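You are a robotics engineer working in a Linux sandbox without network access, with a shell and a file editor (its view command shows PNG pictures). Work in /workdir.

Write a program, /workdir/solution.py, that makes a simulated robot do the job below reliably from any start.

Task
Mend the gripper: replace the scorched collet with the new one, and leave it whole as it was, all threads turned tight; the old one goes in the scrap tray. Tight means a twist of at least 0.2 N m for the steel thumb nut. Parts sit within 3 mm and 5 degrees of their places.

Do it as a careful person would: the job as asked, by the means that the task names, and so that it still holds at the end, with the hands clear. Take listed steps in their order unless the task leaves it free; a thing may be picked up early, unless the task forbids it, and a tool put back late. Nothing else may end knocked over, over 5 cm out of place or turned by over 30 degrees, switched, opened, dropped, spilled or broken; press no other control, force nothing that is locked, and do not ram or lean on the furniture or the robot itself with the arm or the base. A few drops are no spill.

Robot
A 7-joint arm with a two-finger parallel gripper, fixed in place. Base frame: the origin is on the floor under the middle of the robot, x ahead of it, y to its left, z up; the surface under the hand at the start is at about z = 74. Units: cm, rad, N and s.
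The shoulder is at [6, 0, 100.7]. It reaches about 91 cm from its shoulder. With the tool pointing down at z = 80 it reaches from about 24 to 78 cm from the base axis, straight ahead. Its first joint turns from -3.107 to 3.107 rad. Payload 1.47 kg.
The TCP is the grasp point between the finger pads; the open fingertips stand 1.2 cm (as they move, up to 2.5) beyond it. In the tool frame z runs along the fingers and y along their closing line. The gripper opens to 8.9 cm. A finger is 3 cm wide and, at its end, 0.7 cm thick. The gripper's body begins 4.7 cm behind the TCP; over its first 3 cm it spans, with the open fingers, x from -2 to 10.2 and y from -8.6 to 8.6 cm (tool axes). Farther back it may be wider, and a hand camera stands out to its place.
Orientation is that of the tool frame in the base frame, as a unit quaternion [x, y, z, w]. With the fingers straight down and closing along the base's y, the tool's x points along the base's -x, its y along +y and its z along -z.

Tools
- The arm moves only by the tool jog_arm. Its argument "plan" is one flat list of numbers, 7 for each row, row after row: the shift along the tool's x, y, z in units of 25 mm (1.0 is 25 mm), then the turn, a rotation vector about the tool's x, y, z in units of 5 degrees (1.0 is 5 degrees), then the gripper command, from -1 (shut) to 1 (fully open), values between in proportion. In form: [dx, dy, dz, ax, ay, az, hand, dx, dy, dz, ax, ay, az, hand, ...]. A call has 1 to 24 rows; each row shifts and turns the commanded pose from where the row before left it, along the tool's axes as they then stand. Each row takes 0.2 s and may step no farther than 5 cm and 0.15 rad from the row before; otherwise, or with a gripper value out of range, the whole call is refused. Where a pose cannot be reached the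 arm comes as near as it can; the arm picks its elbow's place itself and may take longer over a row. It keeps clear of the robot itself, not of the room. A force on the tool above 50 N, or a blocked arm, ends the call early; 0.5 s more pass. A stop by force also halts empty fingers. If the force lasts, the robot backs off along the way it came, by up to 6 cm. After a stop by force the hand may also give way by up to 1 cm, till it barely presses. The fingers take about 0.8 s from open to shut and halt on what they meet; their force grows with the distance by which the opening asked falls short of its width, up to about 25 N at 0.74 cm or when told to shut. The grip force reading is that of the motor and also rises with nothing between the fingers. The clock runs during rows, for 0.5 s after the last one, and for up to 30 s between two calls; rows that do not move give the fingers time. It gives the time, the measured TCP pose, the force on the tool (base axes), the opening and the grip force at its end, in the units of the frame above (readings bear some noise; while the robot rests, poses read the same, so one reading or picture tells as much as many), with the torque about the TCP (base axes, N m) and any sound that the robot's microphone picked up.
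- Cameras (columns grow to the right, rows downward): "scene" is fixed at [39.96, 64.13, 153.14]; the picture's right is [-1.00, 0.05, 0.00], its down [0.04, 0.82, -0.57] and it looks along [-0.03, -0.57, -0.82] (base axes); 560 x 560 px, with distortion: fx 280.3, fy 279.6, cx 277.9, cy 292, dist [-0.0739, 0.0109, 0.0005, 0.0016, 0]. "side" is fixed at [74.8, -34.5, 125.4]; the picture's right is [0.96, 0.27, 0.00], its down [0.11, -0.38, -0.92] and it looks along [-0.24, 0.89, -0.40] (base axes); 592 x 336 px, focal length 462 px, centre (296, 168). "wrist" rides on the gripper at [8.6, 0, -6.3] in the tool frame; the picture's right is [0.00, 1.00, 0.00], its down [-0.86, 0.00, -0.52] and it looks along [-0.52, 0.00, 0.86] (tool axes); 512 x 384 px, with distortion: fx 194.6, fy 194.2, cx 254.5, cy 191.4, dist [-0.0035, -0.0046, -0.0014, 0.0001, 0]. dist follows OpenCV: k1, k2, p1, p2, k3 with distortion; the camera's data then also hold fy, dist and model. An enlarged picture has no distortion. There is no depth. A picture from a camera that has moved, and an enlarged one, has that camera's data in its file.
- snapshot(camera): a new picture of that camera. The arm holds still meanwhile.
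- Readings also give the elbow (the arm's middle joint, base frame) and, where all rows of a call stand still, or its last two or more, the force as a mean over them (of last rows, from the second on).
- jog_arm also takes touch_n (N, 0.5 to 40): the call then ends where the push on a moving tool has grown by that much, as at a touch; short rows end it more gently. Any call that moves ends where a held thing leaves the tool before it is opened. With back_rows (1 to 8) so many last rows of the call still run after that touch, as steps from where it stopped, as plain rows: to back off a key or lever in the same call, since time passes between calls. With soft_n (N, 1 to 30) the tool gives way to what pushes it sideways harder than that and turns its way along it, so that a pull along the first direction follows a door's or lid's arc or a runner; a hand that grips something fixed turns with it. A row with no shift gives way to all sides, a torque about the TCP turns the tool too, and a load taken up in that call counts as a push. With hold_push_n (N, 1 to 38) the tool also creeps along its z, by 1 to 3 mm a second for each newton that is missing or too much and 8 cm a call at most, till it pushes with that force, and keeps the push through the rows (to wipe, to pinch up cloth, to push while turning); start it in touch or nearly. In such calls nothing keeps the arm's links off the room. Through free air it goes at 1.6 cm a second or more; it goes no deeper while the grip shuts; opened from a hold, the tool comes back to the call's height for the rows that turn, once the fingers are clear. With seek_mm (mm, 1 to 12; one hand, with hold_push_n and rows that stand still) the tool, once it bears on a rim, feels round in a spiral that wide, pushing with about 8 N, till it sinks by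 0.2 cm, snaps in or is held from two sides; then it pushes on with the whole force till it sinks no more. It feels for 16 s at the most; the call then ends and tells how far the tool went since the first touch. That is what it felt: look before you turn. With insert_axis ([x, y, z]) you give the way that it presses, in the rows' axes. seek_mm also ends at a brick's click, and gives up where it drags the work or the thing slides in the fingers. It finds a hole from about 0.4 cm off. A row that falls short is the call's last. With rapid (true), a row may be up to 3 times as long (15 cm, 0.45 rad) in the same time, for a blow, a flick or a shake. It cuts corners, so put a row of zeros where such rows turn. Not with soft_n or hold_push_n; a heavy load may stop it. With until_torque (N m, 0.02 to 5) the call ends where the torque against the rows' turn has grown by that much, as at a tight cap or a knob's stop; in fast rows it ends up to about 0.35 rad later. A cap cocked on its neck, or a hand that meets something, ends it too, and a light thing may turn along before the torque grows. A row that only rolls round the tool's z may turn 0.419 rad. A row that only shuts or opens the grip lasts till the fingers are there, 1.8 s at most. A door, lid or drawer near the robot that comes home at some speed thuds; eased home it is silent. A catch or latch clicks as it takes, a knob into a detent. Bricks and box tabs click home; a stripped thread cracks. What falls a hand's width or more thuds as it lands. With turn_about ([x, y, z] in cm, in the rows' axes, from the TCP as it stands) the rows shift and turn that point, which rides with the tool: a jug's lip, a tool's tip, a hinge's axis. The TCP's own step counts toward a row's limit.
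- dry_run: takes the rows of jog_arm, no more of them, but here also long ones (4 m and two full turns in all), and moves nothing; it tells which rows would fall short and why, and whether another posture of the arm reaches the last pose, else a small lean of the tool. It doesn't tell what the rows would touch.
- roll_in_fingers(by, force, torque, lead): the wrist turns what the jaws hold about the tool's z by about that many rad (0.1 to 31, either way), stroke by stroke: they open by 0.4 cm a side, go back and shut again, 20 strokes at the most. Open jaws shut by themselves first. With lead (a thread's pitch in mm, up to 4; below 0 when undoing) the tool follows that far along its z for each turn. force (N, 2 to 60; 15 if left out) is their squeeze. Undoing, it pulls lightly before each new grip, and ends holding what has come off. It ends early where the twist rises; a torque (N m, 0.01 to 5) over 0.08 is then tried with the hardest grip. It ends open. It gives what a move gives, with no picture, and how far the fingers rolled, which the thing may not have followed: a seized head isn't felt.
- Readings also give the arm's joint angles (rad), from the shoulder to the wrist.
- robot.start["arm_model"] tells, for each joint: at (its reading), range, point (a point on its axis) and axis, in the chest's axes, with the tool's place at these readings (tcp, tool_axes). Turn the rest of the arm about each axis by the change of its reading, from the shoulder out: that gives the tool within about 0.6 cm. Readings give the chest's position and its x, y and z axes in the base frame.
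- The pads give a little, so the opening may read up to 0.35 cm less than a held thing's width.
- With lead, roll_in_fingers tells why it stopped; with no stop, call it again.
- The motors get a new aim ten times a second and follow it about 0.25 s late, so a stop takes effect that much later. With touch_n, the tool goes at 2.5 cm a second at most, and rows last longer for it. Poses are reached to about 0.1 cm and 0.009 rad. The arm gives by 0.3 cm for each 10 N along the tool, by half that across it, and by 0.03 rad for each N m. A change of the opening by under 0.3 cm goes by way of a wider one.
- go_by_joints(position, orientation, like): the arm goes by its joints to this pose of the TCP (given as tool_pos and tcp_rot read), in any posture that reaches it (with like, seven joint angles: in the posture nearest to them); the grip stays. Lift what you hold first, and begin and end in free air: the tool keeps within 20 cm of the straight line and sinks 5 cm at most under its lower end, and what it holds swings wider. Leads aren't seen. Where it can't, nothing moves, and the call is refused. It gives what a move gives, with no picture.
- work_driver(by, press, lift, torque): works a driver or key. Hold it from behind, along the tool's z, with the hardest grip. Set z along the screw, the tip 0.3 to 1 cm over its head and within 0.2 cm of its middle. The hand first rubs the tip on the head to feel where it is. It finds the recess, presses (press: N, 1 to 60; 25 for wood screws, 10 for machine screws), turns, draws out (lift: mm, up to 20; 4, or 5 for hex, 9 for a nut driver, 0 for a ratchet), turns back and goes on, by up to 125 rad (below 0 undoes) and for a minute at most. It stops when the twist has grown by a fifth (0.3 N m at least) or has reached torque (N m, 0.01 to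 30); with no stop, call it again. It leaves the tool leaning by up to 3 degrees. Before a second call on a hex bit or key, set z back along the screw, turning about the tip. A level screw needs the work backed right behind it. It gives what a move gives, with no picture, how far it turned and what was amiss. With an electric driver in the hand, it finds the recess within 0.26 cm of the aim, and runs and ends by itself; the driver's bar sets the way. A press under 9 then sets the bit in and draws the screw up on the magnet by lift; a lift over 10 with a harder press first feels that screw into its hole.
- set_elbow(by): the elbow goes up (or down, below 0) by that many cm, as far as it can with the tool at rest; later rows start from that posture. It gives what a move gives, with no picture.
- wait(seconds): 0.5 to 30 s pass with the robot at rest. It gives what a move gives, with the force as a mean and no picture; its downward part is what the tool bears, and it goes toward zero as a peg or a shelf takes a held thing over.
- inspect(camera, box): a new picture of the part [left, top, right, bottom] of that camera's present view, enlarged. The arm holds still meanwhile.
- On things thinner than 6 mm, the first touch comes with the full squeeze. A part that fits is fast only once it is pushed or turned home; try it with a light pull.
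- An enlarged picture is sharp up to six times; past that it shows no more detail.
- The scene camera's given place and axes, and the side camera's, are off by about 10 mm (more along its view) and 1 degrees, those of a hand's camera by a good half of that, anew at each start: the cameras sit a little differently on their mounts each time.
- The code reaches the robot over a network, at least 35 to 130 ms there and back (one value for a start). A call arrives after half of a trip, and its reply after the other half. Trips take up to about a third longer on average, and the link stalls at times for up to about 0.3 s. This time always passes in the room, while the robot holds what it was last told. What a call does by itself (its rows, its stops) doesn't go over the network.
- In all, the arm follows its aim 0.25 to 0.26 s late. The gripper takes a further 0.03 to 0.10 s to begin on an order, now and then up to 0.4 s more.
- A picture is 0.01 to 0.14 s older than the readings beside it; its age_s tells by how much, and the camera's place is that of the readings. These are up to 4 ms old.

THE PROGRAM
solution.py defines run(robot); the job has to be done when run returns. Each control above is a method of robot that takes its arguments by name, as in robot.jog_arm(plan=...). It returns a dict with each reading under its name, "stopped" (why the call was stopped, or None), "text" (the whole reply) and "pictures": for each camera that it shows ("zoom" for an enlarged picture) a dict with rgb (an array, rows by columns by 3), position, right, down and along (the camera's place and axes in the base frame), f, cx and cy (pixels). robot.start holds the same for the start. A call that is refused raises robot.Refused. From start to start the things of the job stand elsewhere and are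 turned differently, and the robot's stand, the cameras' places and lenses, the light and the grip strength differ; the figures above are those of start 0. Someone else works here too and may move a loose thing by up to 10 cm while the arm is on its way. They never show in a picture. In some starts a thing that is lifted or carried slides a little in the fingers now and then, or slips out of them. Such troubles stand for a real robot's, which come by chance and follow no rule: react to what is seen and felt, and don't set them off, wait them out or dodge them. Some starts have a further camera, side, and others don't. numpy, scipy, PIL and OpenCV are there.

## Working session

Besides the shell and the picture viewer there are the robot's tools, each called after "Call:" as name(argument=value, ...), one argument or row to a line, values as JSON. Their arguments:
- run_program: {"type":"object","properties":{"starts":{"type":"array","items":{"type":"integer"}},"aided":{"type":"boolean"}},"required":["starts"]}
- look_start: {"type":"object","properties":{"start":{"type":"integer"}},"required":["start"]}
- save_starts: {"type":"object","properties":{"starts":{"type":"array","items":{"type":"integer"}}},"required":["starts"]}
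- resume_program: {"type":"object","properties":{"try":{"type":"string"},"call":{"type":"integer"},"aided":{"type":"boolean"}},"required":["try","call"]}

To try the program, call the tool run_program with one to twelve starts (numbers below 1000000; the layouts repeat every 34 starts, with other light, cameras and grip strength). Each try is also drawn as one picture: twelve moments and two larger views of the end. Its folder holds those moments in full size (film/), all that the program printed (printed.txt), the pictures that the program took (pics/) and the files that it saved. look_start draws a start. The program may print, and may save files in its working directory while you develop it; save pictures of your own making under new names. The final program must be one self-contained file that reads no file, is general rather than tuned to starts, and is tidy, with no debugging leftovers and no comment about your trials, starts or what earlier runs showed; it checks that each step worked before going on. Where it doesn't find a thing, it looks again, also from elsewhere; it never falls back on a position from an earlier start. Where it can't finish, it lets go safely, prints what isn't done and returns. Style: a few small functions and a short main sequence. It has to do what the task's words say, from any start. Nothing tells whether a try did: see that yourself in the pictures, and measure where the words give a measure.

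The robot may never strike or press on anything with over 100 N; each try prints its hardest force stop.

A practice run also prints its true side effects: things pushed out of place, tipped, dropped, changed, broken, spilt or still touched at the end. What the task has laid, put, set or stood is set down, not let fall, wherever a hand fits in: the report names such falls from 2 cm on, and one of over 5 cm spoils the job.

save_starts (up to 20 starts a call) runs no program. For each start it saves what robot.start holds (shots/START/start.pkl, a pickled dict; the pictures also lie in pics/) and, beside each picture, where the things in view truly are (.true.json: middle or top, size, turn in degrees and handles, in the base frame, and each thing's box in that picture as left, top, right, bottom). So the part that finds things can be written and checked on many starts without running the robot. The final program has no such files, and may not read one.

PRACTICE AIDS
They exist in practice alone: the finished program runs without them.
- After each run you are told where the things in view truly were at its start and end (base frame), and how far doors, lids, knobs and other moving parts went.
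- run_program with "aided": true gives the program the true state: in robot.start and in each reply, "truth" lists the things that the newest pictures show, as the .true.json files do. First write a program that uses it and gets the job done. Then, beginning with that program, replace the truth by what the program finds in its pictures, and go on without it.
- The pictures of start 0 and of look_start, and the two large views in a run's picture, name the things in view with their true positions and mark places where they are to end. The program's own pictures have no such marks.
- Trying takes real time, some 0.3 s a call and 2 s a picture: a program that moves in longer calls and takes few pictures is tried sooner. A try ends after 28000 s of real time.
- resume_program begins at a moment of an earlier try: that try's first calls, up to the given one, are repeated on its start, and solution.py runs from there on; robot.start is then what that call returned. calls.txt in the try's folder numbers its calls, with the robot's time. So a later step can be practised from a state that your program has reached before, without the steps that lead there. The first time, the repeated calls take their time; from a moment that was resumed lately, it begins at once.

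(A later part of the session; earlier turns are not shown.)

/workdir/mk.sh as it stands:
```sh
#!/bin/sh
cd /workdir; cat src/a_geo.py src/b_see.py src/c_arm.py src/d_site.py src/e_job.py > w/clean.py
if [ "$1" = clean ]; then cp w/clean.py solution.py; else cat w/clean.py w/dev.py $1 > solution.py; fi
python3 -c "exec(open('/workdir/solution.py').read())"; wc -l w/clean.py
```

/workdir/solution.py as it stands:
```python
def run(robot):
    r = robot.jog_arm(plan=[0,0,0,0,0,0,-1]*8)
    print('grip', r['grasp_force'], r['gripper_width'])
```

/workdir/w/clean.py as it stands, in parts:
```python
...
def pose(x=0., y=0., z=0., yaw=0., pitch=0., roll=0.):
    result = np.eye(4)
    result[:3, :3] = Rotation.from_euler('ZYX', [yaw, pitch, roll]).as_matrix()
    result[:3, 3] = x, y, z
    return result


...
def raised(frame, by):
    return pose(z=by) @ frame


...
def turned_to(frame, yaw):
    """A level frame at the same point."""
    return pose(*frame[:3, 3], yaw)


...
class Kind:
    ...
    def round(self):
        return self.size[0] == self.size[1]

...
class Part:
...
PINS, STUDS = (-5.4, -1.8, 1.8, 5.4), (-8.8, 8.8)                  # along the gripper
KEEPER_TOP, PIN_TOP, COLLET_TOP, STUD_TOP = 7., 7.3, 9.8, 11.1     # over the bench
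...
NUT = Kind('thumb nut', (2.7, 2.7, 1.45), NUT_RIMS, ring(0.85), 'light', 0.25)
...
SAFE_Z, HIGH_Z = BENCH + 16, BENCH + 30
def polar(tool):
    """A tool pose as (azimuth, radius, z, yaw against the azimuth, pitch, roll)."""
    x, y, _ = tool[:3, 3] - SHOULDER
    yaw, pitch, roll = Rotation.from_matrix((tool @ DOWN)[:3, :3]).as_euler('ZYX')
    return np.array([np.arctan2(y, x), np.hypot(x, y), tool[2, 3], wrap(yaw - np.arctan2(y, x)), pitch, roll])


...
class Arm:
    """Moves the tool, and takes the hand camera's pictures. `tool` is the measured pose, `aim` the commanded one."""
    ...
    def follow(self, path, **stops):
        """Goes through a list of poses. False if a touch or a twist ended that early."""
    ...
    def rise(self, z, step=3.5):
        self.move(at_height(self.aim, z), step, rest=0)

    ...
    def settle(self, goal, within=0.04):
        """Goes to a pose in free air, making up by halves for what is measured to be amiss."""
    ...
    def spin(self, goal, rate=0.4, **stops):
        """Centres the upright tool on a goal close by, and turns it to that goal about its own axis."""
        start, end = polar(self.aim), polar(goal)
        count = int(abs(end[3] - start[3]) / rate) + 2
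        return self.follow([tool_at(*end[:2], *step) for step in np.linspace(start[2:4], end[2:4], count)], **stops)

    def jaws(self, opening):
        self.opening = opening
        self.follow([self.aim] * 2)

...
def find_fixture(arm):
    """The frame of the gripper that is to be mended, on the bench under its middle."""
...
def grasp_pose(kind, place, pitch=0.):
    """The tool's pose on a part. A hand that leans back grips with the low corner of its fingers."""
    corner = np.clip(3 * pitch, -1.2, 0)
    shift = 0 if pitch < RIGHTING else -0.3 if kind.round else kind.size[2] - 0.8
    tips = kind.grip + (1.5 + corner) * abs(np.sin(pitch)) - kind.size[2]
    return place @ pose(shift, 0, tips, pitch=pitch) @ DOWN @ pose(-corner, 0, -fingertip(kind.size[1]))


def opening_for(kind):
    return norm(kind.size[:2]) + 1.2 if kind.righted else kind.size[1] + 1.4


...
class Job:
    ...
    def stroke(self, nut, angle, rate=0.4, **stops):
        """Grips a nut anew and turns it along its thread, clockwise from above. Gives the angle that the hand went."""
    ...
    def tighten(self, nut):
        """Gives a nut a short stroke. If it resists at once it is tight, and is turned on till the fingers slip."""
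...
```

Call:
run_program(
  starts=[191,188,300,301,302,303,304,305,306,307,308,309],
  aided=true,
)

```text
start 191: the program ran to its end; ended at 3 s after 1 calls; force stops 0; side effects: none; picture: runs/029_start191/film.png
truly, at the start (base frame, cm): collet middle [24.6, 60.5, 81.8], turned 0.0 degrees; new collet middle [37.0, 45.0, 76.0], turned 176.0 degrees; collet middle [31.8, 60.5, 81.8], turned 0.0 degrees; collet middle [35.4, 60.5, 81.8], turned 0.0 degrees; silver keeper plate middle [30.0, 60.5, 80.6], turned 0.0 degrees; black stripper plate middle [30.0, 60.5, 83.4], turned 0.0 degrees; white spacer middle [21.2, 60.5, 82.0], turned 0.0 degrees; white spacer middle [38.8, 60.5, 82.0], turned 0.0 degrees; steel thumb nut middle [21.2, 60.5, 84.5], turned 0.0 degrees; steel thumb nut middle [38.8, 60.5, 84.5], turned 0.0 degrees; scorched collet middle [28.2, 60.5, 81.8], turned 0.0 degrees; scrap top [7.9, 69.6, 74.4], turned -20.0 degrees; scrap tray middle [7.9, 69.6, 75.5], turned -20.0 degrees
truly, at the end (base frame, cm): collet middle [24.6, 60.5, 81.8], turned 0.0 degrees; new collet middle [37.0, 45.0, 76.0], turned 176.0 degrees; collet middle [31.8, 60.5, 81.8], turned 0.0 degrees; collet middle [35.4, 60.5, 81.8], turned 0.0 degrees; silver keeper plate middle [30.0, 60.5, 80.6], turned 0.0 degrees; black stripper plate middle [30.0, 60.5, 83.4], turned 0.0 degrees; white spacer middle [21.2, 60.5, 82.0], turned 0.0 degrees; white spacer middle [38.8, 60.5, 82.0], turned 0.0 degrees; steel thumb nut middle [21.2, 60.5, 84.5], turned 0.0 degrees; steel thumb nut middle [38.8, 60.5, 84.5], turned 0.0 degrees; scorched collet middle [28.2, 60.5, 81.8], turned 0.0 degrees; scrap top [7.9, 69.6, 74.4], turned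 -20.0 degrees; scrap tray middle [7.9, 69.6, 75.5], turned -20.0 degrees
grip 16.4 0.0

start 188: the program ran to its end; ended at 3 s after 1 calls; force stops 0; side effects: none; picture: runs/029_start188/film.png
truly, at the start (base frame, cm): collet middle [56.6, 36.0, 81.8], turned -45.0 degrees; new collet middle [84.2, 23.1, 76.0], turned 138.0 degrees; collet middle [61.7, 30.9, 81.8], turned -45.0 degrees; collet middle [64.3, 28.4, 81.8], turned -45.0 degrees; silver keeper plate middle [60.5, 32.2, 80.6], turned -45.0 degrees; black stripper plate middle [60.5, 32.2, 83.4], turned -45.0 degrees; white spacer middle [54.2, 38.4, 82.0], turned -45.0 degrees; white spacer middle [66.7, 26.0, 82.0], turned -45.0 degrees; steel thumb nut middle [54.2, 38.4, 84.5], turned -45.0 degrees; steel thumb nut middle [66.7, 26.0, 84.5], turned -45.0 degrees; scorched collet middle [59.2, 33.4, 81.8], turned -45.0 degrees; scrap top [46.9, 56.8, 74.4], turned -53.0 degrees
truly, at the end (base frame, cm): collet middle [56.6, 36.0, 81.8], turned -45.0 degrees; new collet middle [84.2, 23.1, 76.0], turned 138.0 degrees; collet middle [61.7, 30.9, 81.8], turned -45.0 degrees; collet middle [64.3, 28.4, 81.8], turned -45.0 degrees; silver keeper plate middle [60.5, 32.2, 80.6], turned -45.0 degrees; black stripper plate middle [60.5, 32.2, 83.4], turned -45.0 degrees; white spacer middle [54.2, 38.4, 82.0], turned -45.0 degrees; white spacer middle [66.7, 26.0, 82.0], turned -45.0 degrees; steel thumb nut middle [54.2, 38.4, 84.5], turned -45.0 degrees; steel thumb nut middle [66.7, 26.0, 84.5], turned -45.0 degrees; scorched collet middle [59.2, 33.4, 81.8], turned -45.0 degrees; scrap top [46.9, 56.8, 74.4], turned -53.0 degrees
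grip 22.2 0.0

start 300: the program ran to its end; ended at 3 s after 1 calls; force stops 0; side effects: none; picture: runs/029_start300/film.png
truly, at the start (base frame, cm): collet middle [60.2, 39.5, 81.8], turned -45.0 degrees; new collet middle [56.0, 32.1, 76.0], turned 13.0 degrees; collet middle [65.3, 34.4, 81.8], turned -45.0 degrees; collet middle [67.8, 31.9, 81.8], turned -45.0 degrees; silver keeper plate middle [64.0, 35.7, 80.6], turned -45.0 degrees; black stripper plate middle [64.0, 35.7, 83.4], turned -45.0 degrees; white spacer middle [57.8, 41.9, 82.0], turned -45.0 degrees; steel thumb nut middle [57.8, 41.9, 84.5], turned -45.0 degrees; steel thumb nut middle [70.2, 29.5, 84.5], turned -45.0 degrees; scorched collet middle [62.7, 37.0, 81.8], turned -45.0 degrees; scrap top [41.0, 52.2, 74.4], turned -51.0 degrees
truly, at the end (base frame, cm): collet middle [60.2, 39.5, 81.8], turned -45.0 degrees; new collet middle [56.0, 32.1, 76.0], turned 13.0 degrees; collet middle [65.3, 34.4, 81.8], turned -45.0 degrees; collet middle [67.8, 31.9, 81.8], turned -45.0 degrees; silver keeper plate middle [64.0, 35.7, 80.6], turned -45.0 degrees; black stripper plate middle [64.0, 35.7, 83.4], turned -45.0 degrees; white spacer middle [57.8, 41.9, 82.0], turned -45.0 degrees; steel thumb nut middle [57.8, 41.9, 84.5], turned -45.0 degrees; steel thumb nut middle [70.2, 29.5, 84.5], turned -45.0 degrees; scorched collet middle [62.7, 37.0, 81.8], turned -45.0 degrees; scrap top [41.0, 52.2, 74.4], turned -51.0 degrees
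grip 18.6 0.0

start 301: the program ran to its end; ended at 3 s after 1 calls; force stops 0; side effects: none; picture: runs/029_start301/film.png
truly, at the start (base frame, cm): collet middle [53.1, 46.6, 81.8], turned -45.0 degrees; new collet middle [73.1, 38.1, 76.0], turned 30.0 degrees; collet middle [58.2, 41.5, 81.8], turned -45.0 degrees; collet middle [60.7, 39.0, 81.8], turned -45.0 degrees; silver keeper plate middle [56.9, 42.8, 80.6], turned -45.0 degrees; black stripper plate middle [56.9, 42.8, 83.4], turned -45.0 degrees; white spacer middle [63.1, 36.6, 82.0], turned -45.0 degrees; steel thumb nut middle [50.7, 49.0, 84.5], turned -45.0 degrees; steel thumb nut middle [63.1, 36.6, 84.5], turned -45.0 degrees; scorched collet middle [55.6, 44.1, 81.8], turned -45.0 degrees; scrap top [45.3, 63.8, 74.4], turned -73.0 degrees
truly, at the end (base frame, cm): collet middle [53.1, 46.6, 81.8], turned -45.0 degrees; new collet middle [73.1, 38.1, 76.0], turned 30.0 degrees; collet middle [58.2, 41.5, 81.8], turned -45.0 degrees; collet middle [60.7, 39.0, 81.8], turned -45.0 degrees; silver keeper plate middle [56.9, 42.8, 80.6], turned -45.0 degrees; black stripper plate middle [56.9, 42.8, 83.4], turned -45.0 degrees; white spacer middle [63.1, 36.6, 82.0], turned -45.0 degrees; steel thumb nut middle [50.7, 49.0, 84.5], turned -45.0 degrees; steel thumb nut middle [63.1, 36.6, 84.5], turned -45.0 degrees; scorched collet middle [55.6, 44.1, 81.8], turned -45.0 degrees; scrap top [45.3, 63.8, 74.4], turned -73.0 degrees
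grip 18.2 0.0

start 302: the program ran to its end; ended at 3 s after 1 calls; force stops 0; side effects: none; picture: runs/029_start302/film.png
truly, at the start (base frame, cm): collet middle [53.1, 46.6, 81.8], turned -45.0 degrees; new collet middle [35.6, 41.2, 76.0], turned -51.0 degrees; collet middle [58.2, 41.5, 81.8], turned -45.0 degrees; collet middle [60.7, 39.0, 81.8], turned -45.0 degrees; silver keeper plate middle [56.9, 42.8, 80.6], turned -45.0 degrees; black stripper plate middle [56.9, 42.8, 83.4], turned -45.0 degrees; white spacer middle [50.7, 49.0, 82.0], turned -45.0 degrees; white spacer middle [63.1, 36.6, 82.0], turned -45.0 degrees; steel thumb nut middle [50.7, 49.0, 84.5], turned -45.0 degrees; steel thumb nut middle [63.1, 36.6, 84.5], turned -45.0 degrees; scorched collet middle [55.6, 44.1, 81.8], turned -45.0 degrees; scrap top [34.6, 62.4, 74.4], turned -42.0 degrees
truly, at the end (base frame, cm): collet middle [53.1, 46.6, 81.8], turned -45.0 degrees; new collet middle [35.6, 41.2, 76.0], turned -51.0 degrees; collet middle [58.2, 41.5, 81.8], turned -45.0 degrees; collet middle [60.7, 39.0, 81.8], turned -45.0 degrees; silver keeper plate middle [56.9, 42.8, 80.6], turned -45.0 degrees; black stripper plate middle [56.9, 42.8, 83.4], turned -45.0 degrees; white spacer middle [63.1, 36.6, 82.0], turned -45.0 degrees; steel thumb nut middle [50.7, 49.0, 84.5], turned -45.0 degrees; steel thumb nut middle [63.1, 36.6, 84.5], turned -45.0 degrees; scorched collet middle [55.6, 44.1, 81.8], turned -45.0 degrees; scrap top [34.6, 62.4, 74.4], turned -42.0 degrees
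grip 16.6 0.0

start 303: the program ran to its end; ended at 3 s after 1 calls; force stops 0; side effects: none; picture: runs/029_start303/film.png
truly, at the start (base frame, cm): collet middle [53.1, 39.5, 81.8], turned -45.0 degrees; new collet middle [40.9, 38.2, 76.0], turned -100.0 degrees; collet middle [58.2, 34.4, 81.8], turned -45.0 degrees; collet middle [60.7, 31.9, 81.8], turned -45.0 degrees; silver keeper plate middle [56.9, 35.7, 80.6], turned -45.0 degrees; black stripper plate middle [56.9, 35.7, 83.4], turned -45.0 degrees; white spacer middle [50.7, 41.9, 82.0], turned -45.0 degrees; white spacer middle [63.1, 29.5, 82.0], turned -45.0 degrees; steel thumb nut middle [50.7, 41.9, 84.5], turned -45.0 degrees; steel thumb nut middle [63.1, 29.5, 84.5], turned -45.0 degrees; scorched collet middle [55.6, 37.0, 81.8], turned -45.0 degrees; scrap top [32.2, 54.7, 74.4], turned -27.0 degrees; scrap tray middle [32.2, 54.7, 75.5], turned -27.0 degrees
truly, at the end (base frame, cm): collet middle [53.1, 39.5, 81.8], turned -45.0 degrees; new collet middle [40.9, 38.2, 76.0], turned -100.0 degrees; collet middle [58.2, 34.4, 81.8], turned -45.0 degrees; collet middle [60.7, 31.9, 81.8], turned -45.0 degrees; silver keeper plate middle [56.9, 35.7, 80.6], turned -45.0 degrees; black stripper plate middle [56.9, 35.7, 83.4], turned -45.0 degrees; white spacer middle [50.7, 41.9, 82.0], turned -45.0 degrees; white spacer middle [63.1, 29.5, 82.0], turned -45.0 degrees; steel thumb nut middle [50.7, 41.9, 84.5], turned -45.0 degrees; steel thumb nut middle [63.1, 29.5, 84.5], turned -45.0 degrees; scorched collet middle [55.6, 37.0, 81.8], turned -45.0 degrees; scrap top [32.2, 54.7, 74.4], turned -27.0 degrees; scrap tray middle [32.2, 54.7, 75.5],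 turned -27.0 degrees
grip 18.6 0.0

start 304: the program ran to its end; ended at 3 s after 1 calls; force stops 0; side effects: none; picture: runs/029_start304/film.png
truly, at the start (base frame, cm): collet middle [60.2, 32.5, 81.8], turned -45.0 degrees; new collet middle [80.3, 16.1, 76.0], turned -144.0 degrees; collet middle [65.3, 27.4, 81.8], turned -45.0 degrees; collet middle [67.8, 24.8, 81.8], turned -45.0 degrees; silver keeper plate middle [64.0, 28.6, 80.6], turned -45.0 degrees; black stripper plate middle [64.0, 28.6, 83.4], turned -45.0 degrees; white spacer middle [70.2, 22.4, 82.0], turned -45.0 degrees; steel thumb nut middle [57.8, 34.9, 84.5], turned -45.0 degrees; steel thumb nut middle [70.2, 22.4, 84.5], turned -45.0 degrees; scorched collet middle [62.7, 29.9, 81.8], turned -45.0 degrees; scrap top [42.4, 51.6, 74.4], turned -61.0 degrees
truly, at the end (base frame, cm): collet middle [60.2, 32.5, 81.8], turned -45.0 degrees; new collet middle [80.3, 16.1, 76.0], turned -144.0 degrees; collet middle [65.3, 27.4, 81.8], turned -45.0 degrees; collet middle [67.8, 24.8, 81.8], turned -45.0 degrees; silver keeper plate middle [64.0, 28.6, 80.6], turned -45.0 degrees; black stripper plate middle [64.0, 28.6, 83.4], turned -45.0 degrees; white spacer middle [70.2, 22.4, 82.0], turned -45.0 degrees; steel thumb nut middle [57.8, 34.9, 84.5], turned -45.0 degrees; steel thumb nut middle [70.2, 22.4, 84.5], turned -45.0 degrees; scorched collet middle [62.7, 29.9, 81.8], turned -45.0 degrees; scrap top [42.4, 51.6, 74.4], turned -61.0 degrees
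grip 20.8 0.0

start 305: the program ran to its end; ended at 3 s after 1 calls; force stops 0; side effects: none; picture: runs/029_start305/film.png
truly, at the start (base frame, cm): collet middle [60.2, 32.5, 81.8], turned -45.0 degrees; new collet middle [73.7, 29.7, 76.0], turned -1.0 degrees; collet middle [65.3, 27.4, 81.8], turned -45.0 degrees; collet middle [67.8, 24.8, 81.8], turned -45.0 degrees; silver keeper plate middle [64.0, 28.6, 80.6], turned -45.0 degrees; black stripper plate middle [64.0, 28.6, 83.4], turned -45.0 degrees; white spacer middle [57.8, 34.9, 82.0], turned -45.0 degrees; white spacer middle [70.2, 22.4, 82.0], turned -45.0 degrees; steel thumb nut middle [57.8, 34.9, 84.5], turned -45.0 degrees; steel thumb nut middle [70.2, 22.4, 84.5], turned -45.0 degrees; scorched collet middle [62.7, 29.9, 81.8], turned -45.0 degrees; scrap top [55.3, 53.7, 74.4], turned -44.0 degrees; scrap tray middle [55.3, 53.7, 75.5], turned -44.0 degrees
truly, at the end (base frame, cm): collet middle [60.2, 32.5, 81.8], turned -45.0 degrees; new collet middle [73.7, 29.7, 76.0], turned -1.0 degrees; collet middle [65.3, 27.4, 81.8], turned -45.0 degrees; collet middle [67.8, 24.8, 81.8], turned -45.0 degrees; silver keeper plate middle [64.0, 28.6, 80.6], turned -45.0 degrees; black stripper plate middle [64.0, 28.6, 83.4], turned -45.0 degrees; white spacer middle [57.8, 34.9, 82.0], turned -45.0 degrees; white spacer middle [70.2, 22.4, 82.0], turned -45.0 degrees; steel thumb nut middle [57.8, 34.9, 84.5], turned -45.0 degrees; steel thumb nut middle [70.2, 22.4, 84.5], turned -45.0 degrees; scorched collet middle [62.7, 29.9, 81.8], turned -45.0 degrees; scrap top [55.3, 53.7, 74.4], turned -44.0 degrees; scrap tray middle [55.3, 53.7, 75.5], turned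 -44.0 degrees
grip 15.8 0.0

start 306: the program ran to its end; ended at 3 s after 1 calls; force stops 0; side effects: none; picture: runs/029_start306/film.png
truly, at the start (base frame, cm): collet middle [60.2, 32.5, 81.8], turned -45.0 degrees; new collet middle [75.6, 43.0, 76.0], turned -157.0 degrees; collet middle [65.3, 27.4, 81.8], turned -45.0 degrees; collet middle [67.8, 24.8, 81.8], turned -45.0 degrees; silver keeper plate middle [64.0, 28.6, 80.6], turned -45.0 degrees; black stripper plate middle [64.0, 28.6, 83.4], turned -45.0 degrees; white spacer middle [70.2, 22.4, 82.0], turned -45.0 degrees; steel thumb nut middle [57.8, 34.9, 84.5], turned -45.0 degrees; steel thumb nut middle [70.2, 22.4, 84.5], turned -45.0 degrees; scorched collet middle [62.7, 29.9, 81.8], turned -45.0 degrees; scrap top [42.1, 46.1, 74.4], turned -74.0 degrees
truly, at the end (base frame, cm): collet middle [60.2, 32.5, 81.8], turned -45.0 degrees; new collet middle [75.6, 43.0, 76.0], turned -157.0 degrees; collet middle [65.3, 27.4, 81.8], turned -45.0 degrees; collet middle [67.8, 24.8, 81.8], turned -45.0 degrees; silver keeper plate middle [64.0, 28.6, 80.6], turned -45.0 degrees; black stripper plate middle [64.0, 28.6, 83.4], turned -45.0 degrees; white spacer middle [70.2, 22.4, 82.0], turned -45.0 degrees; steel thumb nut middle [57.8, 34.9, 84.5], turned -45.0 degrees; steel thumb nut middle [70.2, 22.4, 84.5], turned -45.0 degrees; scorched collet middle [62.7, 29.9, 81.8], turned -45.0 degrees; scrap top [42.1, 46.1, 74.4], turned -74.0 degrees
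grip 21.8 0.0

start 307: the program ran to its end; ended at 3 s after 1 calls; force stops 0; side effects: none; picture: runs/029_start307/film.png
truly, at the start (base frame, cm): collet middle [60.5, -9.6, 81.8], turned -90.0 degrees; new collet middle [71.0, -11.0, 76.0], turned 139.0 degrees; collet middle [60.5, -16.8, 81.8], turned -90.0 degrees; collet middle [60.5, -20.4, 81.8], turned -90.0 degrees; silver keeper plate middle [60.5, -15.0, 80.6], turned -90.0 degrees; black stripper plate middle [60.5, -15.0, 83.4], turned -90.0 degrees; white spacer middle [60.5, -6.2, 82.0], turned -90.0 degrees; white spacer middle [60.5, -23.8, 82.0], turned -90.0 degrees; steel thumb nut middle [60.5, -6.2, 84.5], turned -90.0 degrees; steel thumb nut middle [60.5, -23.8, 84.5], turned -90.0 degrees; scorched collet middle [60.5, -13.2, 81.8], turned -90.0 degrees; scrap top [62.1, 6.3, 74.4], turned -100.0 degrees; scrap tray middle [62.1, 6.3, 75.5], turned -100.0 degrees
truly, at the end (base frame, cm): collet middle [60.5, -9.6, 81.8], turned -90.0 degrees; new collet middle [71.0, -11.0, 76.0], turned 139.0 degrees; collet middle [60.5, -16.8, 81.8], turned -90.0 degrees; collet middle [60.5, -20.4, 81.8], turned -90.0 degrees; silver keeper plate middle [60.5, -15.0, 80.6], turned -90.0 degrees; black stripper plate middle [60.5, -15.0, 83.4], turned -90.0 degrees; white spacer middle [60.5, -6.2, 82.0], turned -90.0 degrees; white spacer middle [60.5, -23.8, 82.0], turned -90.0 degrees; steel thumb nut middle [60.5, -6.2, 84.5], turned -90.0 degrees; steel thumb nut middle [60.5, -23.8, 84.5], turned -90.0 degrees; scorched collet middle [60.5, -13.2, 81.8], turned -90.0 degrees; scrap top [62.1, 6.3, 74.4], turned -100.0 degrees; scrap tray middle [62.1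, 6.3, 75.5], turned -100.0 degrees
grip 19.4 0.0

start 308: the program ran to its end; ended at 3 s after 1 calls; force stops 0; side effects: none; picture: runs/029_start308/film.png
truly, at the start (base frame, cm): collet middle [60.2, 32.5, 81.8], turned -45.0 degrees; new collet middle [81.7, 22.8, 76.0], turned -35.0 degrees; collet middle [65.3, 27.4, 81.8], turned -45.0 degrees; collet middle [67.8, 24.8, 81.8], turned -45.0 degrees; silver keeper plate middle [64.0, 28.6, 80.6], turned -45.0 degrees; black stripper plate middle [64.0, 28.6, 83.4], turned -45.0 degrees; white spacer middle [57.8, 34.9, 82.0], turned -45.0 degrees; white spacer middle [70.2, 22.4, 82.0], turned -45.0 degrees; steel thumb nut middle [57.8, 34.9, 84.5], turned -45.0 degrees; steel thumb nut middle [70.2, 22.4, 84.5], turned -45.0 degrees; scorched collet middle [62.7, 29.9, 81.8], turned -45.0 degrees; scrap top [41.3, 48.1, 74.4], turned -31.0 degrees
truly, at the end (base frame, cm): collet middle [60.2, 32.5, 81.8], turned -45.0 degrees; new collet middle [81.7, 22.8, 76.0], turned -35.0 degrees; collet middle [65.3, 27.4, 81.8], turned -45.0 degrees; collet middle [67.8, 24.8, 81.8], turned -45.0 degrees; silver keeper plate middle [64.0, 28.6, 80.6], turned -45.0 degrees; black stripper plate middle [64.0, 28.6, 83.4], turned -45.0 degrees; white spacer middle [57.8, 34.9, 82.0], turned -45.0 degrees; white spacer middle [70.2, 22.4, 82.0], turned -45.0 degrees; steel thumb nut middle [57.8, 34.9, 84.5], turned -45.0 degrees; steel thumb nut middle [70.2, 22.4, 84.5], turned -45.0 degrees; scorched collet middle [62.7, 29.9, 81.8], turned -45.0 degrees; scrap top [41.3, 48.1, 74.4], turned -31.0 degrees
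grip 22.1 0.0

start 309: the program ran to its end; ended at 3 s after 1 calls; force stops 0; side effects: none; picture: runs/029_start309/film.png
truly, at the start (base frame, cm): collet middle [60.5, -19.6, 81.8], turned -90.0 degrees; new collet middle [54.6, -47.8, 76.0], turned -165.0 degrees; collet middle [60.5, -26.8, 81.8], turned -90.0 degrees; collet middle [60.5, -30.4, 81.8], turned -90.0 degrees; silver keeper plate middle [60.5, -25.0, 80.6], turned -90.0 degrees; black stripper plate middle [60.5, -25.0, 83.4], turned -90.0 degrees; white spacer middle [60.5, -16.2, 82.0], turned -90.0 degrees; steel thumb nut middle [60.5, -16.2, 84.5], turned -90.0 degrees; steel thumb nut middle [60.5, -33.8, 84.5], turned -90.0 degrees; scorched collet middle [60.5, -23.2, 81.8], turned -90.0 degrees; scrap top [69.7, 2.1, 74.4], turned -99.0 degrees
truly, at the end (base frame, cm): collet middle [60.5, -19.6, 81.8], turned -90.0 degrees; new collet middle [54.6, -47.8, 76.0], turned -165.0 degrees; collet middle [60.5, -26.8, 81.8], turned -90.0 degrees; collet middle [60.5, -30.4, 81.8], turned -90.0 degrees; silver keeper plate middle [60.5, -25.0, 80.6], turned -90.0 degrees; black stripper plate middle [60.5, -25.0, 83.4], turned -90.0 degrees; white spacer middle [60.5, -16.2, 82.0], turned -90.0 degrees; steel thumb nut middle [60.5, -16.2, 84.5], turned -90.0 degrees; steel thumb nut middle [60.5, -33.8, 84.5], turned -90.0 degrees; scorched collet middle [60.5, -23.2, 81.8], turned -90.0 degrees; scrap top [69.7, 2.1, 74.4], turned -99.0 degrees
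grip 22.5 0.01
```

```bash
cd /workdir && cat > w/x5.py <<'E'

def run(robot):
    job = Job(robot); arm = job.arm
    job.fixture = find_fixture(arm)
    last = {}
    note = Arm.note
    def n2(self, r, aim=None): last.update(r); note(self, r, aim)
    Arm.note = n2
    for x in STUDS:
        home = job.fixture @ pose(x, 0, COLLET_TOP + NUT.size[2]); nut = Part(NUT, home, home)
        job.tighten(nut)
        for dz in (0, 0.25):
            g = lambda a: raised(grasp_pose(NUT, turned_to(home, polar(home)[0] + a)), dz)
            arm.jaws(opening_for(NUT)); arm.spin(g(0.8)); arm.settle(g(0.8), 0.05); arm.jaws(0)
            out = []
            for a in np.arange(0.8, -0.8, -0.04):
                arm.follow([g(a)]); out.append(last['torque'][2])
            print(x, dz, last['grasp_force'], ' '.join('%d' % round(100 * t) for t in out))
        res = []
        for th in (0.2, 0.24, 0.28, 0.32, 0.36):
            for ph in (1.6, 1.9):
                res.append('%.2f:%.2f' % (th, job.stroke(nut, ph, 0.05, until_torque=th)))
        print(' '.join(res))
        arm.jaws(opening_for(NUT))
    arm.rise(SAFE_Z + 5)
E
./mk.sh w/x5.py
```

```text
1072 w/clean.py
```

Call:
run_program(
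  starts=[191,305,302,188],
  aided=true,
)

```text
start 191: the program ran to its end; ended at 550 s after 352 calls; force stops 0; side effects: none; picture: runs/030_start191/film.png
truly, at the start (base frame, cm): collet middle [24.6, 60.5, 81.8], turned 0.0 degrees; new collet middle [37.0, 45.0, 76.0], turned 176.0 degrees; collet middle [31.8, 60.5, 81.8], turned 0.0 degrees; collet middle [35.4, 60.5, 81.8], turned 0.0 degrees; silver keeper plate middle [30.0, 60.5, 80.6], turned 0.0 degrees; black stripper plate middle [30.0, 60.5, 83.4], turned 0.0 degrees; white spacer middle [21.2, 60.5, 82.0], turned 0.0 degrees; white spacer middle [38.8, 60.5, 82.0], turned 0.0 degrees; steel thumb nut middle [21.2, 60.5, 84.5], turned 0.0 degrees; steel thumb nut middle [38.8, 60.5, 84.5], turned 0.0 degrees; scorched collet middle [28.2, 60.5, 81.8], turned 0.0 degrees; scrap top [7.9, 69.6, 74.4], turned -20.0 degrees; scrap tray middle [7.9, 69.6, 75.5], turned -20.0 degrees
truly, at the end (base frame, cm): collet middle [24.6, 60.5, 81.8], turned 0.0 degrees; new collet middle [37.0, 45.0, 76.0], turned 176.0 degrees; collet middle [31.8, 60.5, 81.8], turned 0.0 degrees; collet middle [35.4, 60.5, 81.8], turned 0.0 degrees; silver keeper plate middle [30.0, 60.5, 80.6], turned 0.0 degrees; black stripper plate middle [30.0, 60.5, 83.4], turned 0.0 degrees; white spacer middle [21.2, 60.5, 82.0], turned 0.0 degrees; white spacer middle [38.8, 60.5, 82.0], turned 0.0 degrees; steel thumb nut middle [21.2, 60.5, 84.5], turned -25.0 degrees; steel thumb nut middle [38.8, 60.5, 84.5], turned -85.0 degrees; scorched collet middle [28.2, 60.5, 81.8], turned 0.0 degrees; scrap top [7.9, 69.6, 74.4], turned -20.0 degrees; leaflet middle [43.0, 88.4, 87.3], turned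 -9.0 degrees; scrap tray middle [7.9, 69.6, 75.5], turned -20.0 degrees
-8.8 0 19.7 2 24 16 21 18 19 12 8 10 5 3 0 -4 2 21 24 21 18 16 13 14 7 10 6 8 2 -1 9 22 14 21 16 16 15 12 10 10 9 10 -4
-8.8 0.25 19.7 -7 5 16 26 20 18 14 12 13 7 14 8 2 0 -1 6 16 22 18 15 15 16 10 8 8 5 7 0 14 20 26 24 18 12 13 10 13 10 3 -3
0.20:0.15 0.20:0.29 0.24:0.14 0.24:0.30 0.28:0.15 0.28:1.89 0.32:1.59 0.32:1.89 0.36:1.58 0.36:1.89
8.8 0 19.9 3 7 12 7 14 5 8 5 -1 12 18 22 21 22 22 26 24 19 25 21 20 19 15 12 10 6 4 5 1 2 9 21 18 19 15 15 14 14 7 9
8.8 0.25 19.9 -7 10 1 0 9 14 22 23 18 14 13 11 7 10 6 5 2 -1 10 14 14 18 19 14 12 12 3 2 7 3 1 -2 10 19 19 19 14 13 11 13
0.20:0.26 0.20:0.42 0.24:0.29 0.24:0.46 0.28:1.60 0.28:1.90 0.32:1.60 0.32:1.89 0.36:1.60 0.36:1.89

start 305: the program ran to its end; ended at 476 s after 340 calls; force stops 0; side effects: none; picture: runs/030_start305/film.png
truly, at the start (base frame, cm): collet middle [60.2, 32.5, 81.8], turned -45.0 degrees; new collet middle [73.7, 29.7, 76.0], turned -1.0 degrees; collet middle [65.3, 27.4, 81.8], turned -45.0 degrees; collet middle [67.8, 24.8, 81.8], turned -45.0 degrees; silver keeper plate middle [64.0, 28.6, 80.6], turned -45.0 degrees; black stripper plate middle [64.0, 28.6, 83.4], turned -45.0 degrees; white spacer middle [57.8, 34.9, 82.0], turned -45.0 degrees; white spacer middle [70.2, 22.4, 82.0], turned -45.0 degrees; steel thumb nut middle [57.8, 34.9, 84.5], turned -45.0 degrees; steel thumb nut middle [70.2, 22.4, 84.5], turned -45.0 degrees; scorched collet middle [62.7, 29.9, 81.8], turned -45.0 degrees; scrap top [55.3, 53.7, 74.4], turned -44.0 degrees; scrap tray middle [55.3, 53.7, 75.5], turned -44.0 degrees
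truly, at the end (base frame, cm): collet middle [60.2, 32.5, 81.8], turned -45.0 degrees; new collet middle [73.7, 29.7, 76.0], turned -1.0 degrees; collet middle [65.3, 27.4, 81.8], turned -45.0 degrees; collet middle [67.8, 24.8, 81.8], turned -45.0 degrees; silver keeper plate middle [64.0, 28.6, 80.6], turned -45.0 degrees; black stripper plate middle [64.0, 28.7, 83.4], turned -45.0 degrees; white spacer middle [70.2, 22.4, 82.0], turned -45.0 degrees; steel thumb nut middle [57.8, 34.9, 84.5], turned -78.0 degrees; steel thumb nut middle [70.2, 22.4, 84.5], turned -135.0 degrees; scorched collet middle [62.7, 29.9, 81.8], turned -45.0 degrees; scrap top [55.3, 53.7, 74.4], turned -44.0 degrees; leaflet middle [85.9, 41.5, 87.3], turned -52.0 degrees; scrap tray middle [55.3, 53.7, 75.5], turned -44.0 degrees
-8.8 0 21.1 -3 9 0 15 26 28 25 21 23 22 16 14 14 9 13 8 7 12 23 23 20 20 20 15 19 17 12 9 6 5 8 17 32 29 26 21 19 20 11 15
-8.8 0.25 21.1 -1 15 13 9 -2 9 16 24 26 24 19 19 15 15 14 14 9 5 6 11 24 30 23 21 15 19 15 16 15 13 8 5 6 17 18 24 24 28 21 15
0.20:0.31 0.20:0.50 0.24:0.31 0.24:0.48 0.28:0.33 0.28:1.04 0.32:1.59 0.32:1.89 0.36:1.58 0.36:1.88
8.8 0 20.5 -2 12 11 12 6 8 19 23 22 20 20 24 25 20 20 21 30 32 25 21 24 26 25 17 22 20 18 15 14 12 7 3 2 11 6 28 38 26 21 22
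8.8 0.25 20.8 1 15 12 17 13 11 6 1 13 21 27 15 22 19 18 19 14 16 6 10 9 -2 14 23 26 24 24 22 17 10 20 16 13 10 7 5 12 21 33 26
0.20:0.02 0.20:0.03 0.24:0.45 0.24:0.08 0.28:0.48 0.28:0.11 0.32:1.59 0.32:1.88 0.36:1.58 0.36:1.89

start 302: the program ran to its end; ended at 496 s after 340 calls; force stops 0; side effects: none; picture: runs/030_start302/film.png
truly, at the start (base frame, cm): collet middle [53.1, 46.6, 81.8], turned -45.0 degrees; new collet middle [35.6, 41.2, 76.0], turned -51.0 degrees; collet middle [58.2, 41.5, 81.8], turned -45.0 degrees; collet middle [60.7, 39.0, 81.8], turned -45.0 degrees; silver keeper plate middle [56.9, 42.8, 80.6], turned -45.0 degrees; black stripper plate middle [56.9, 42.8, 83.4], turned -45.0 degrees; white spacer middle [50.7, 49.0, 82.0], turned -45.0 degrees; white spacer middle [63.1, 36.6, 82.0], turned -45.0 degrees; steel thumb nut middle [50.7, 49.0, 84.5], turned -45.0 degrees; steel thumb nut middle [63.1, 36.6, 84.5], turned -45.0 degrees; scorched collet middle [55.6, 44.1, 81.8], turned -45.0 degrees; scrap top [34.6, 62.4, 74.4], turned -42.0 degrees
truly, at the end (base frame, cm): collet middle [53.1, 46.6, 81.8], turned -45.0 degrees; new collet middle [35.6, 41.2, 76.0], turned -51.0 degrees; collet middle [58.2, 41.5, 81.8], turned -45.0 degrees; collet middle [60.7, 39.0, 81.8], turned -45.0 degrees; silver keeper plate middle [56.9, 42.8, 80.6], turned -45.0 degrees; black stripper plate middle [57.0, 42.8, 83.4], turned -45.0 degrees; white spacer middle [63.2, 36.6, 82.0], turned -45.0 degrees; steel thumb nut middle [50.7, 49.0, 84.5], turned -74.0 degrees; steel thumb nut middle [63.1, 36.6, 84.5], turned -132.0 degrees; scorched collet middle [55.6, 44.1, 81.8], turned -45.0 degrees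; scrap top [34.6, 62.4, 74.4], turned -42.0 degrees; leaflet middle [78.3, 55.2, 87.3], turned -34.0 degrees; scrap tray middle [34.6, 62.4, 75.5], turned -42.0 degrees
-8.8 0 20.0 -2 16 11 14 11 12 4 5 21 27 31 21 17 15 15 15 10 9 8 7 8 -3 11 15 21 24 24 16 14 14 9 14 11 7 5 2 14 23 27 24
-8.8 0.25 19.9 4 19 18 12 14 14 10 8 8 -1 8 21 22 24 14 13 17 9 14 10 8 8 5 -1 15 19 25 27 20 18 10 12 12 11 3 8 2 12 24 26
0.20:0.02 0.20:0.11 0.24:0.50 0.24:0.12 0.28:1.58 0.28:0.18 0.32:1.59 0.32:1.89 0.36:1.59 0.36:1.89
8.8 0 19.7 2 17 21 19 17 24 22 23 28 23 28 21 21 27 28 30 23 18 20 17 15 16 9 9 6 4 6 21 21 19 18 18 20 13 7 6 8 9 7 8
8.8 0.25 20.0 -8 15 19 19 21 26 18 20 12 12 8 10 6 1 3 13 21 21 20 22 16 15 15 10 6 8 10 0 4 19 24 23 17 16 12 14 13 14 11 11
0.20:0.13 0.20:0.29 0.24:0.16 0.24:0.31 0.28:0.19 0.28:0.34 0.32:1.60 0.32:1.90 0.36:1.60 0.36:1.90

start 188: the program ran to its end; ended at 445 s after 338 calls; force stops 0; side effects: none; picture: runs/030_start188/film.png
truly, at the start (base frame, cm): collet middle [56.6, 36.0, 81.8], turned -45.0 degrees; new collet middle [84.2, 23.1, 76.0], turned 138.0 degrees; collet middle [61.7, 30.9, 81.8], turned -45.0 degrees; collet middle [64.3, 28.4, 81.8], turned -45.0 degrees; silver keeper plate middle [60.5, 32.2, 80.6], turned -45.0 degrees; black stripper plate middle [60.5, 32.2, 83.4], turned -45.0 degrees; white spacer middle [54.2, 38.4, 82.0], turned -45.0 degrees; white spacer middle [66.7, 26.0, 82.0], turned -45.0 degrees; steel thumb nut middle [54.2, 38.4, 84.5], turned -45.0 degrees; steel thumb nut middle [66.7, 26.0, 84.5], turned -45.0 degrees; scorched collet middle [59.2, 33.4, 81.8], turned -45.0 degrees; scrap top [46.9, 56.8, 74.4], turned -53.0 degrees
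truly, at the end (base frame, cm): collet middle [56.6, 36.0, 81.8], turned -45.0 degrees; new collet middle [84.2, 23.1, 76.0], turned 138.0 degrees; collet middle [61.7, 30.9, 81.8], turned -45.0 degrees; collet middle [64.3, 28.4, 81.8], turned -45.0 degrees; silver keeper plate middle [60.5, 32.2, 80.6], turned -45.0 degrees; black stripper plate middle [60.5, 32.2, 83.4], turned -45.0 degrees; white spacer middle [54.2, 38.4, 82.0], turned -45.0 degrees; white spacer middle [66.7, 26.0, 82.0], turned -45.0 degrees; steel thumb nut middle [54.2, 38.4, 84.5], turned -74.0 degrees; steel thumb nut middle [66.7, 25.9, 84.5], turned -137.0 degrees; scorched collet middle [59.2, 33.4, 81.8], turned -45.0 degrees; scrap top [46.9, 56.8, 74.4], turned -53.0 degrees; leaflet middle [73.7, 59.6, 87.3], turned -48.0 degrees; scrap tray middle [46.9, 56.8, 75.5], turned -53.0 degrees
-8.8 0 27.6 -3 7 9 7 -3 5 18 21 24 27 22 15 21 15 15 11 6 6 -4 9 19 29 30 27 16 23 20 21 13 10 3 0 -3 15 18 30 32 22 20 19
-8.8 0.25 28.0 2 12 12 9 10 5 0 4 14 19 22 25 18 24 17 19 7 5 9 1 -2 8 17 25 34 18 23 19 19 16 14 13 3 -3 5 14 24 29 26 20
0.20:0.02 0.20:0.02 0.24:0.39 0.24:0.02 0.28:0.41 0.28:0.03 0.32:0.44 0.32:0.05 0.36:1.59 0.36:0.10
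8.8 0 28.1 5 19 15 13 11 6 5 -2 9 15 21 19 13 25 24 20 26 26 19 23 25 30 26 22 25 24 31 32 15 23 19 22 19 18 10 9 4 1 -7 9
8.8 0.25 27.3 2 21 25 27 25 25 18 14 13 11 12 8 0 3 14 14 25 30 21 23 20 12 8 6 7 9 -1 5 15 21 29 21 20 20 20 18 11 8 4 2
0.20:0.11 0.20:0.26 0.24:0.11 0.24:0.27 0.28:0.13 0.28:0.28 0.32:0.16 0.32:0.32 0.36:1.26 0.36:1.89
```

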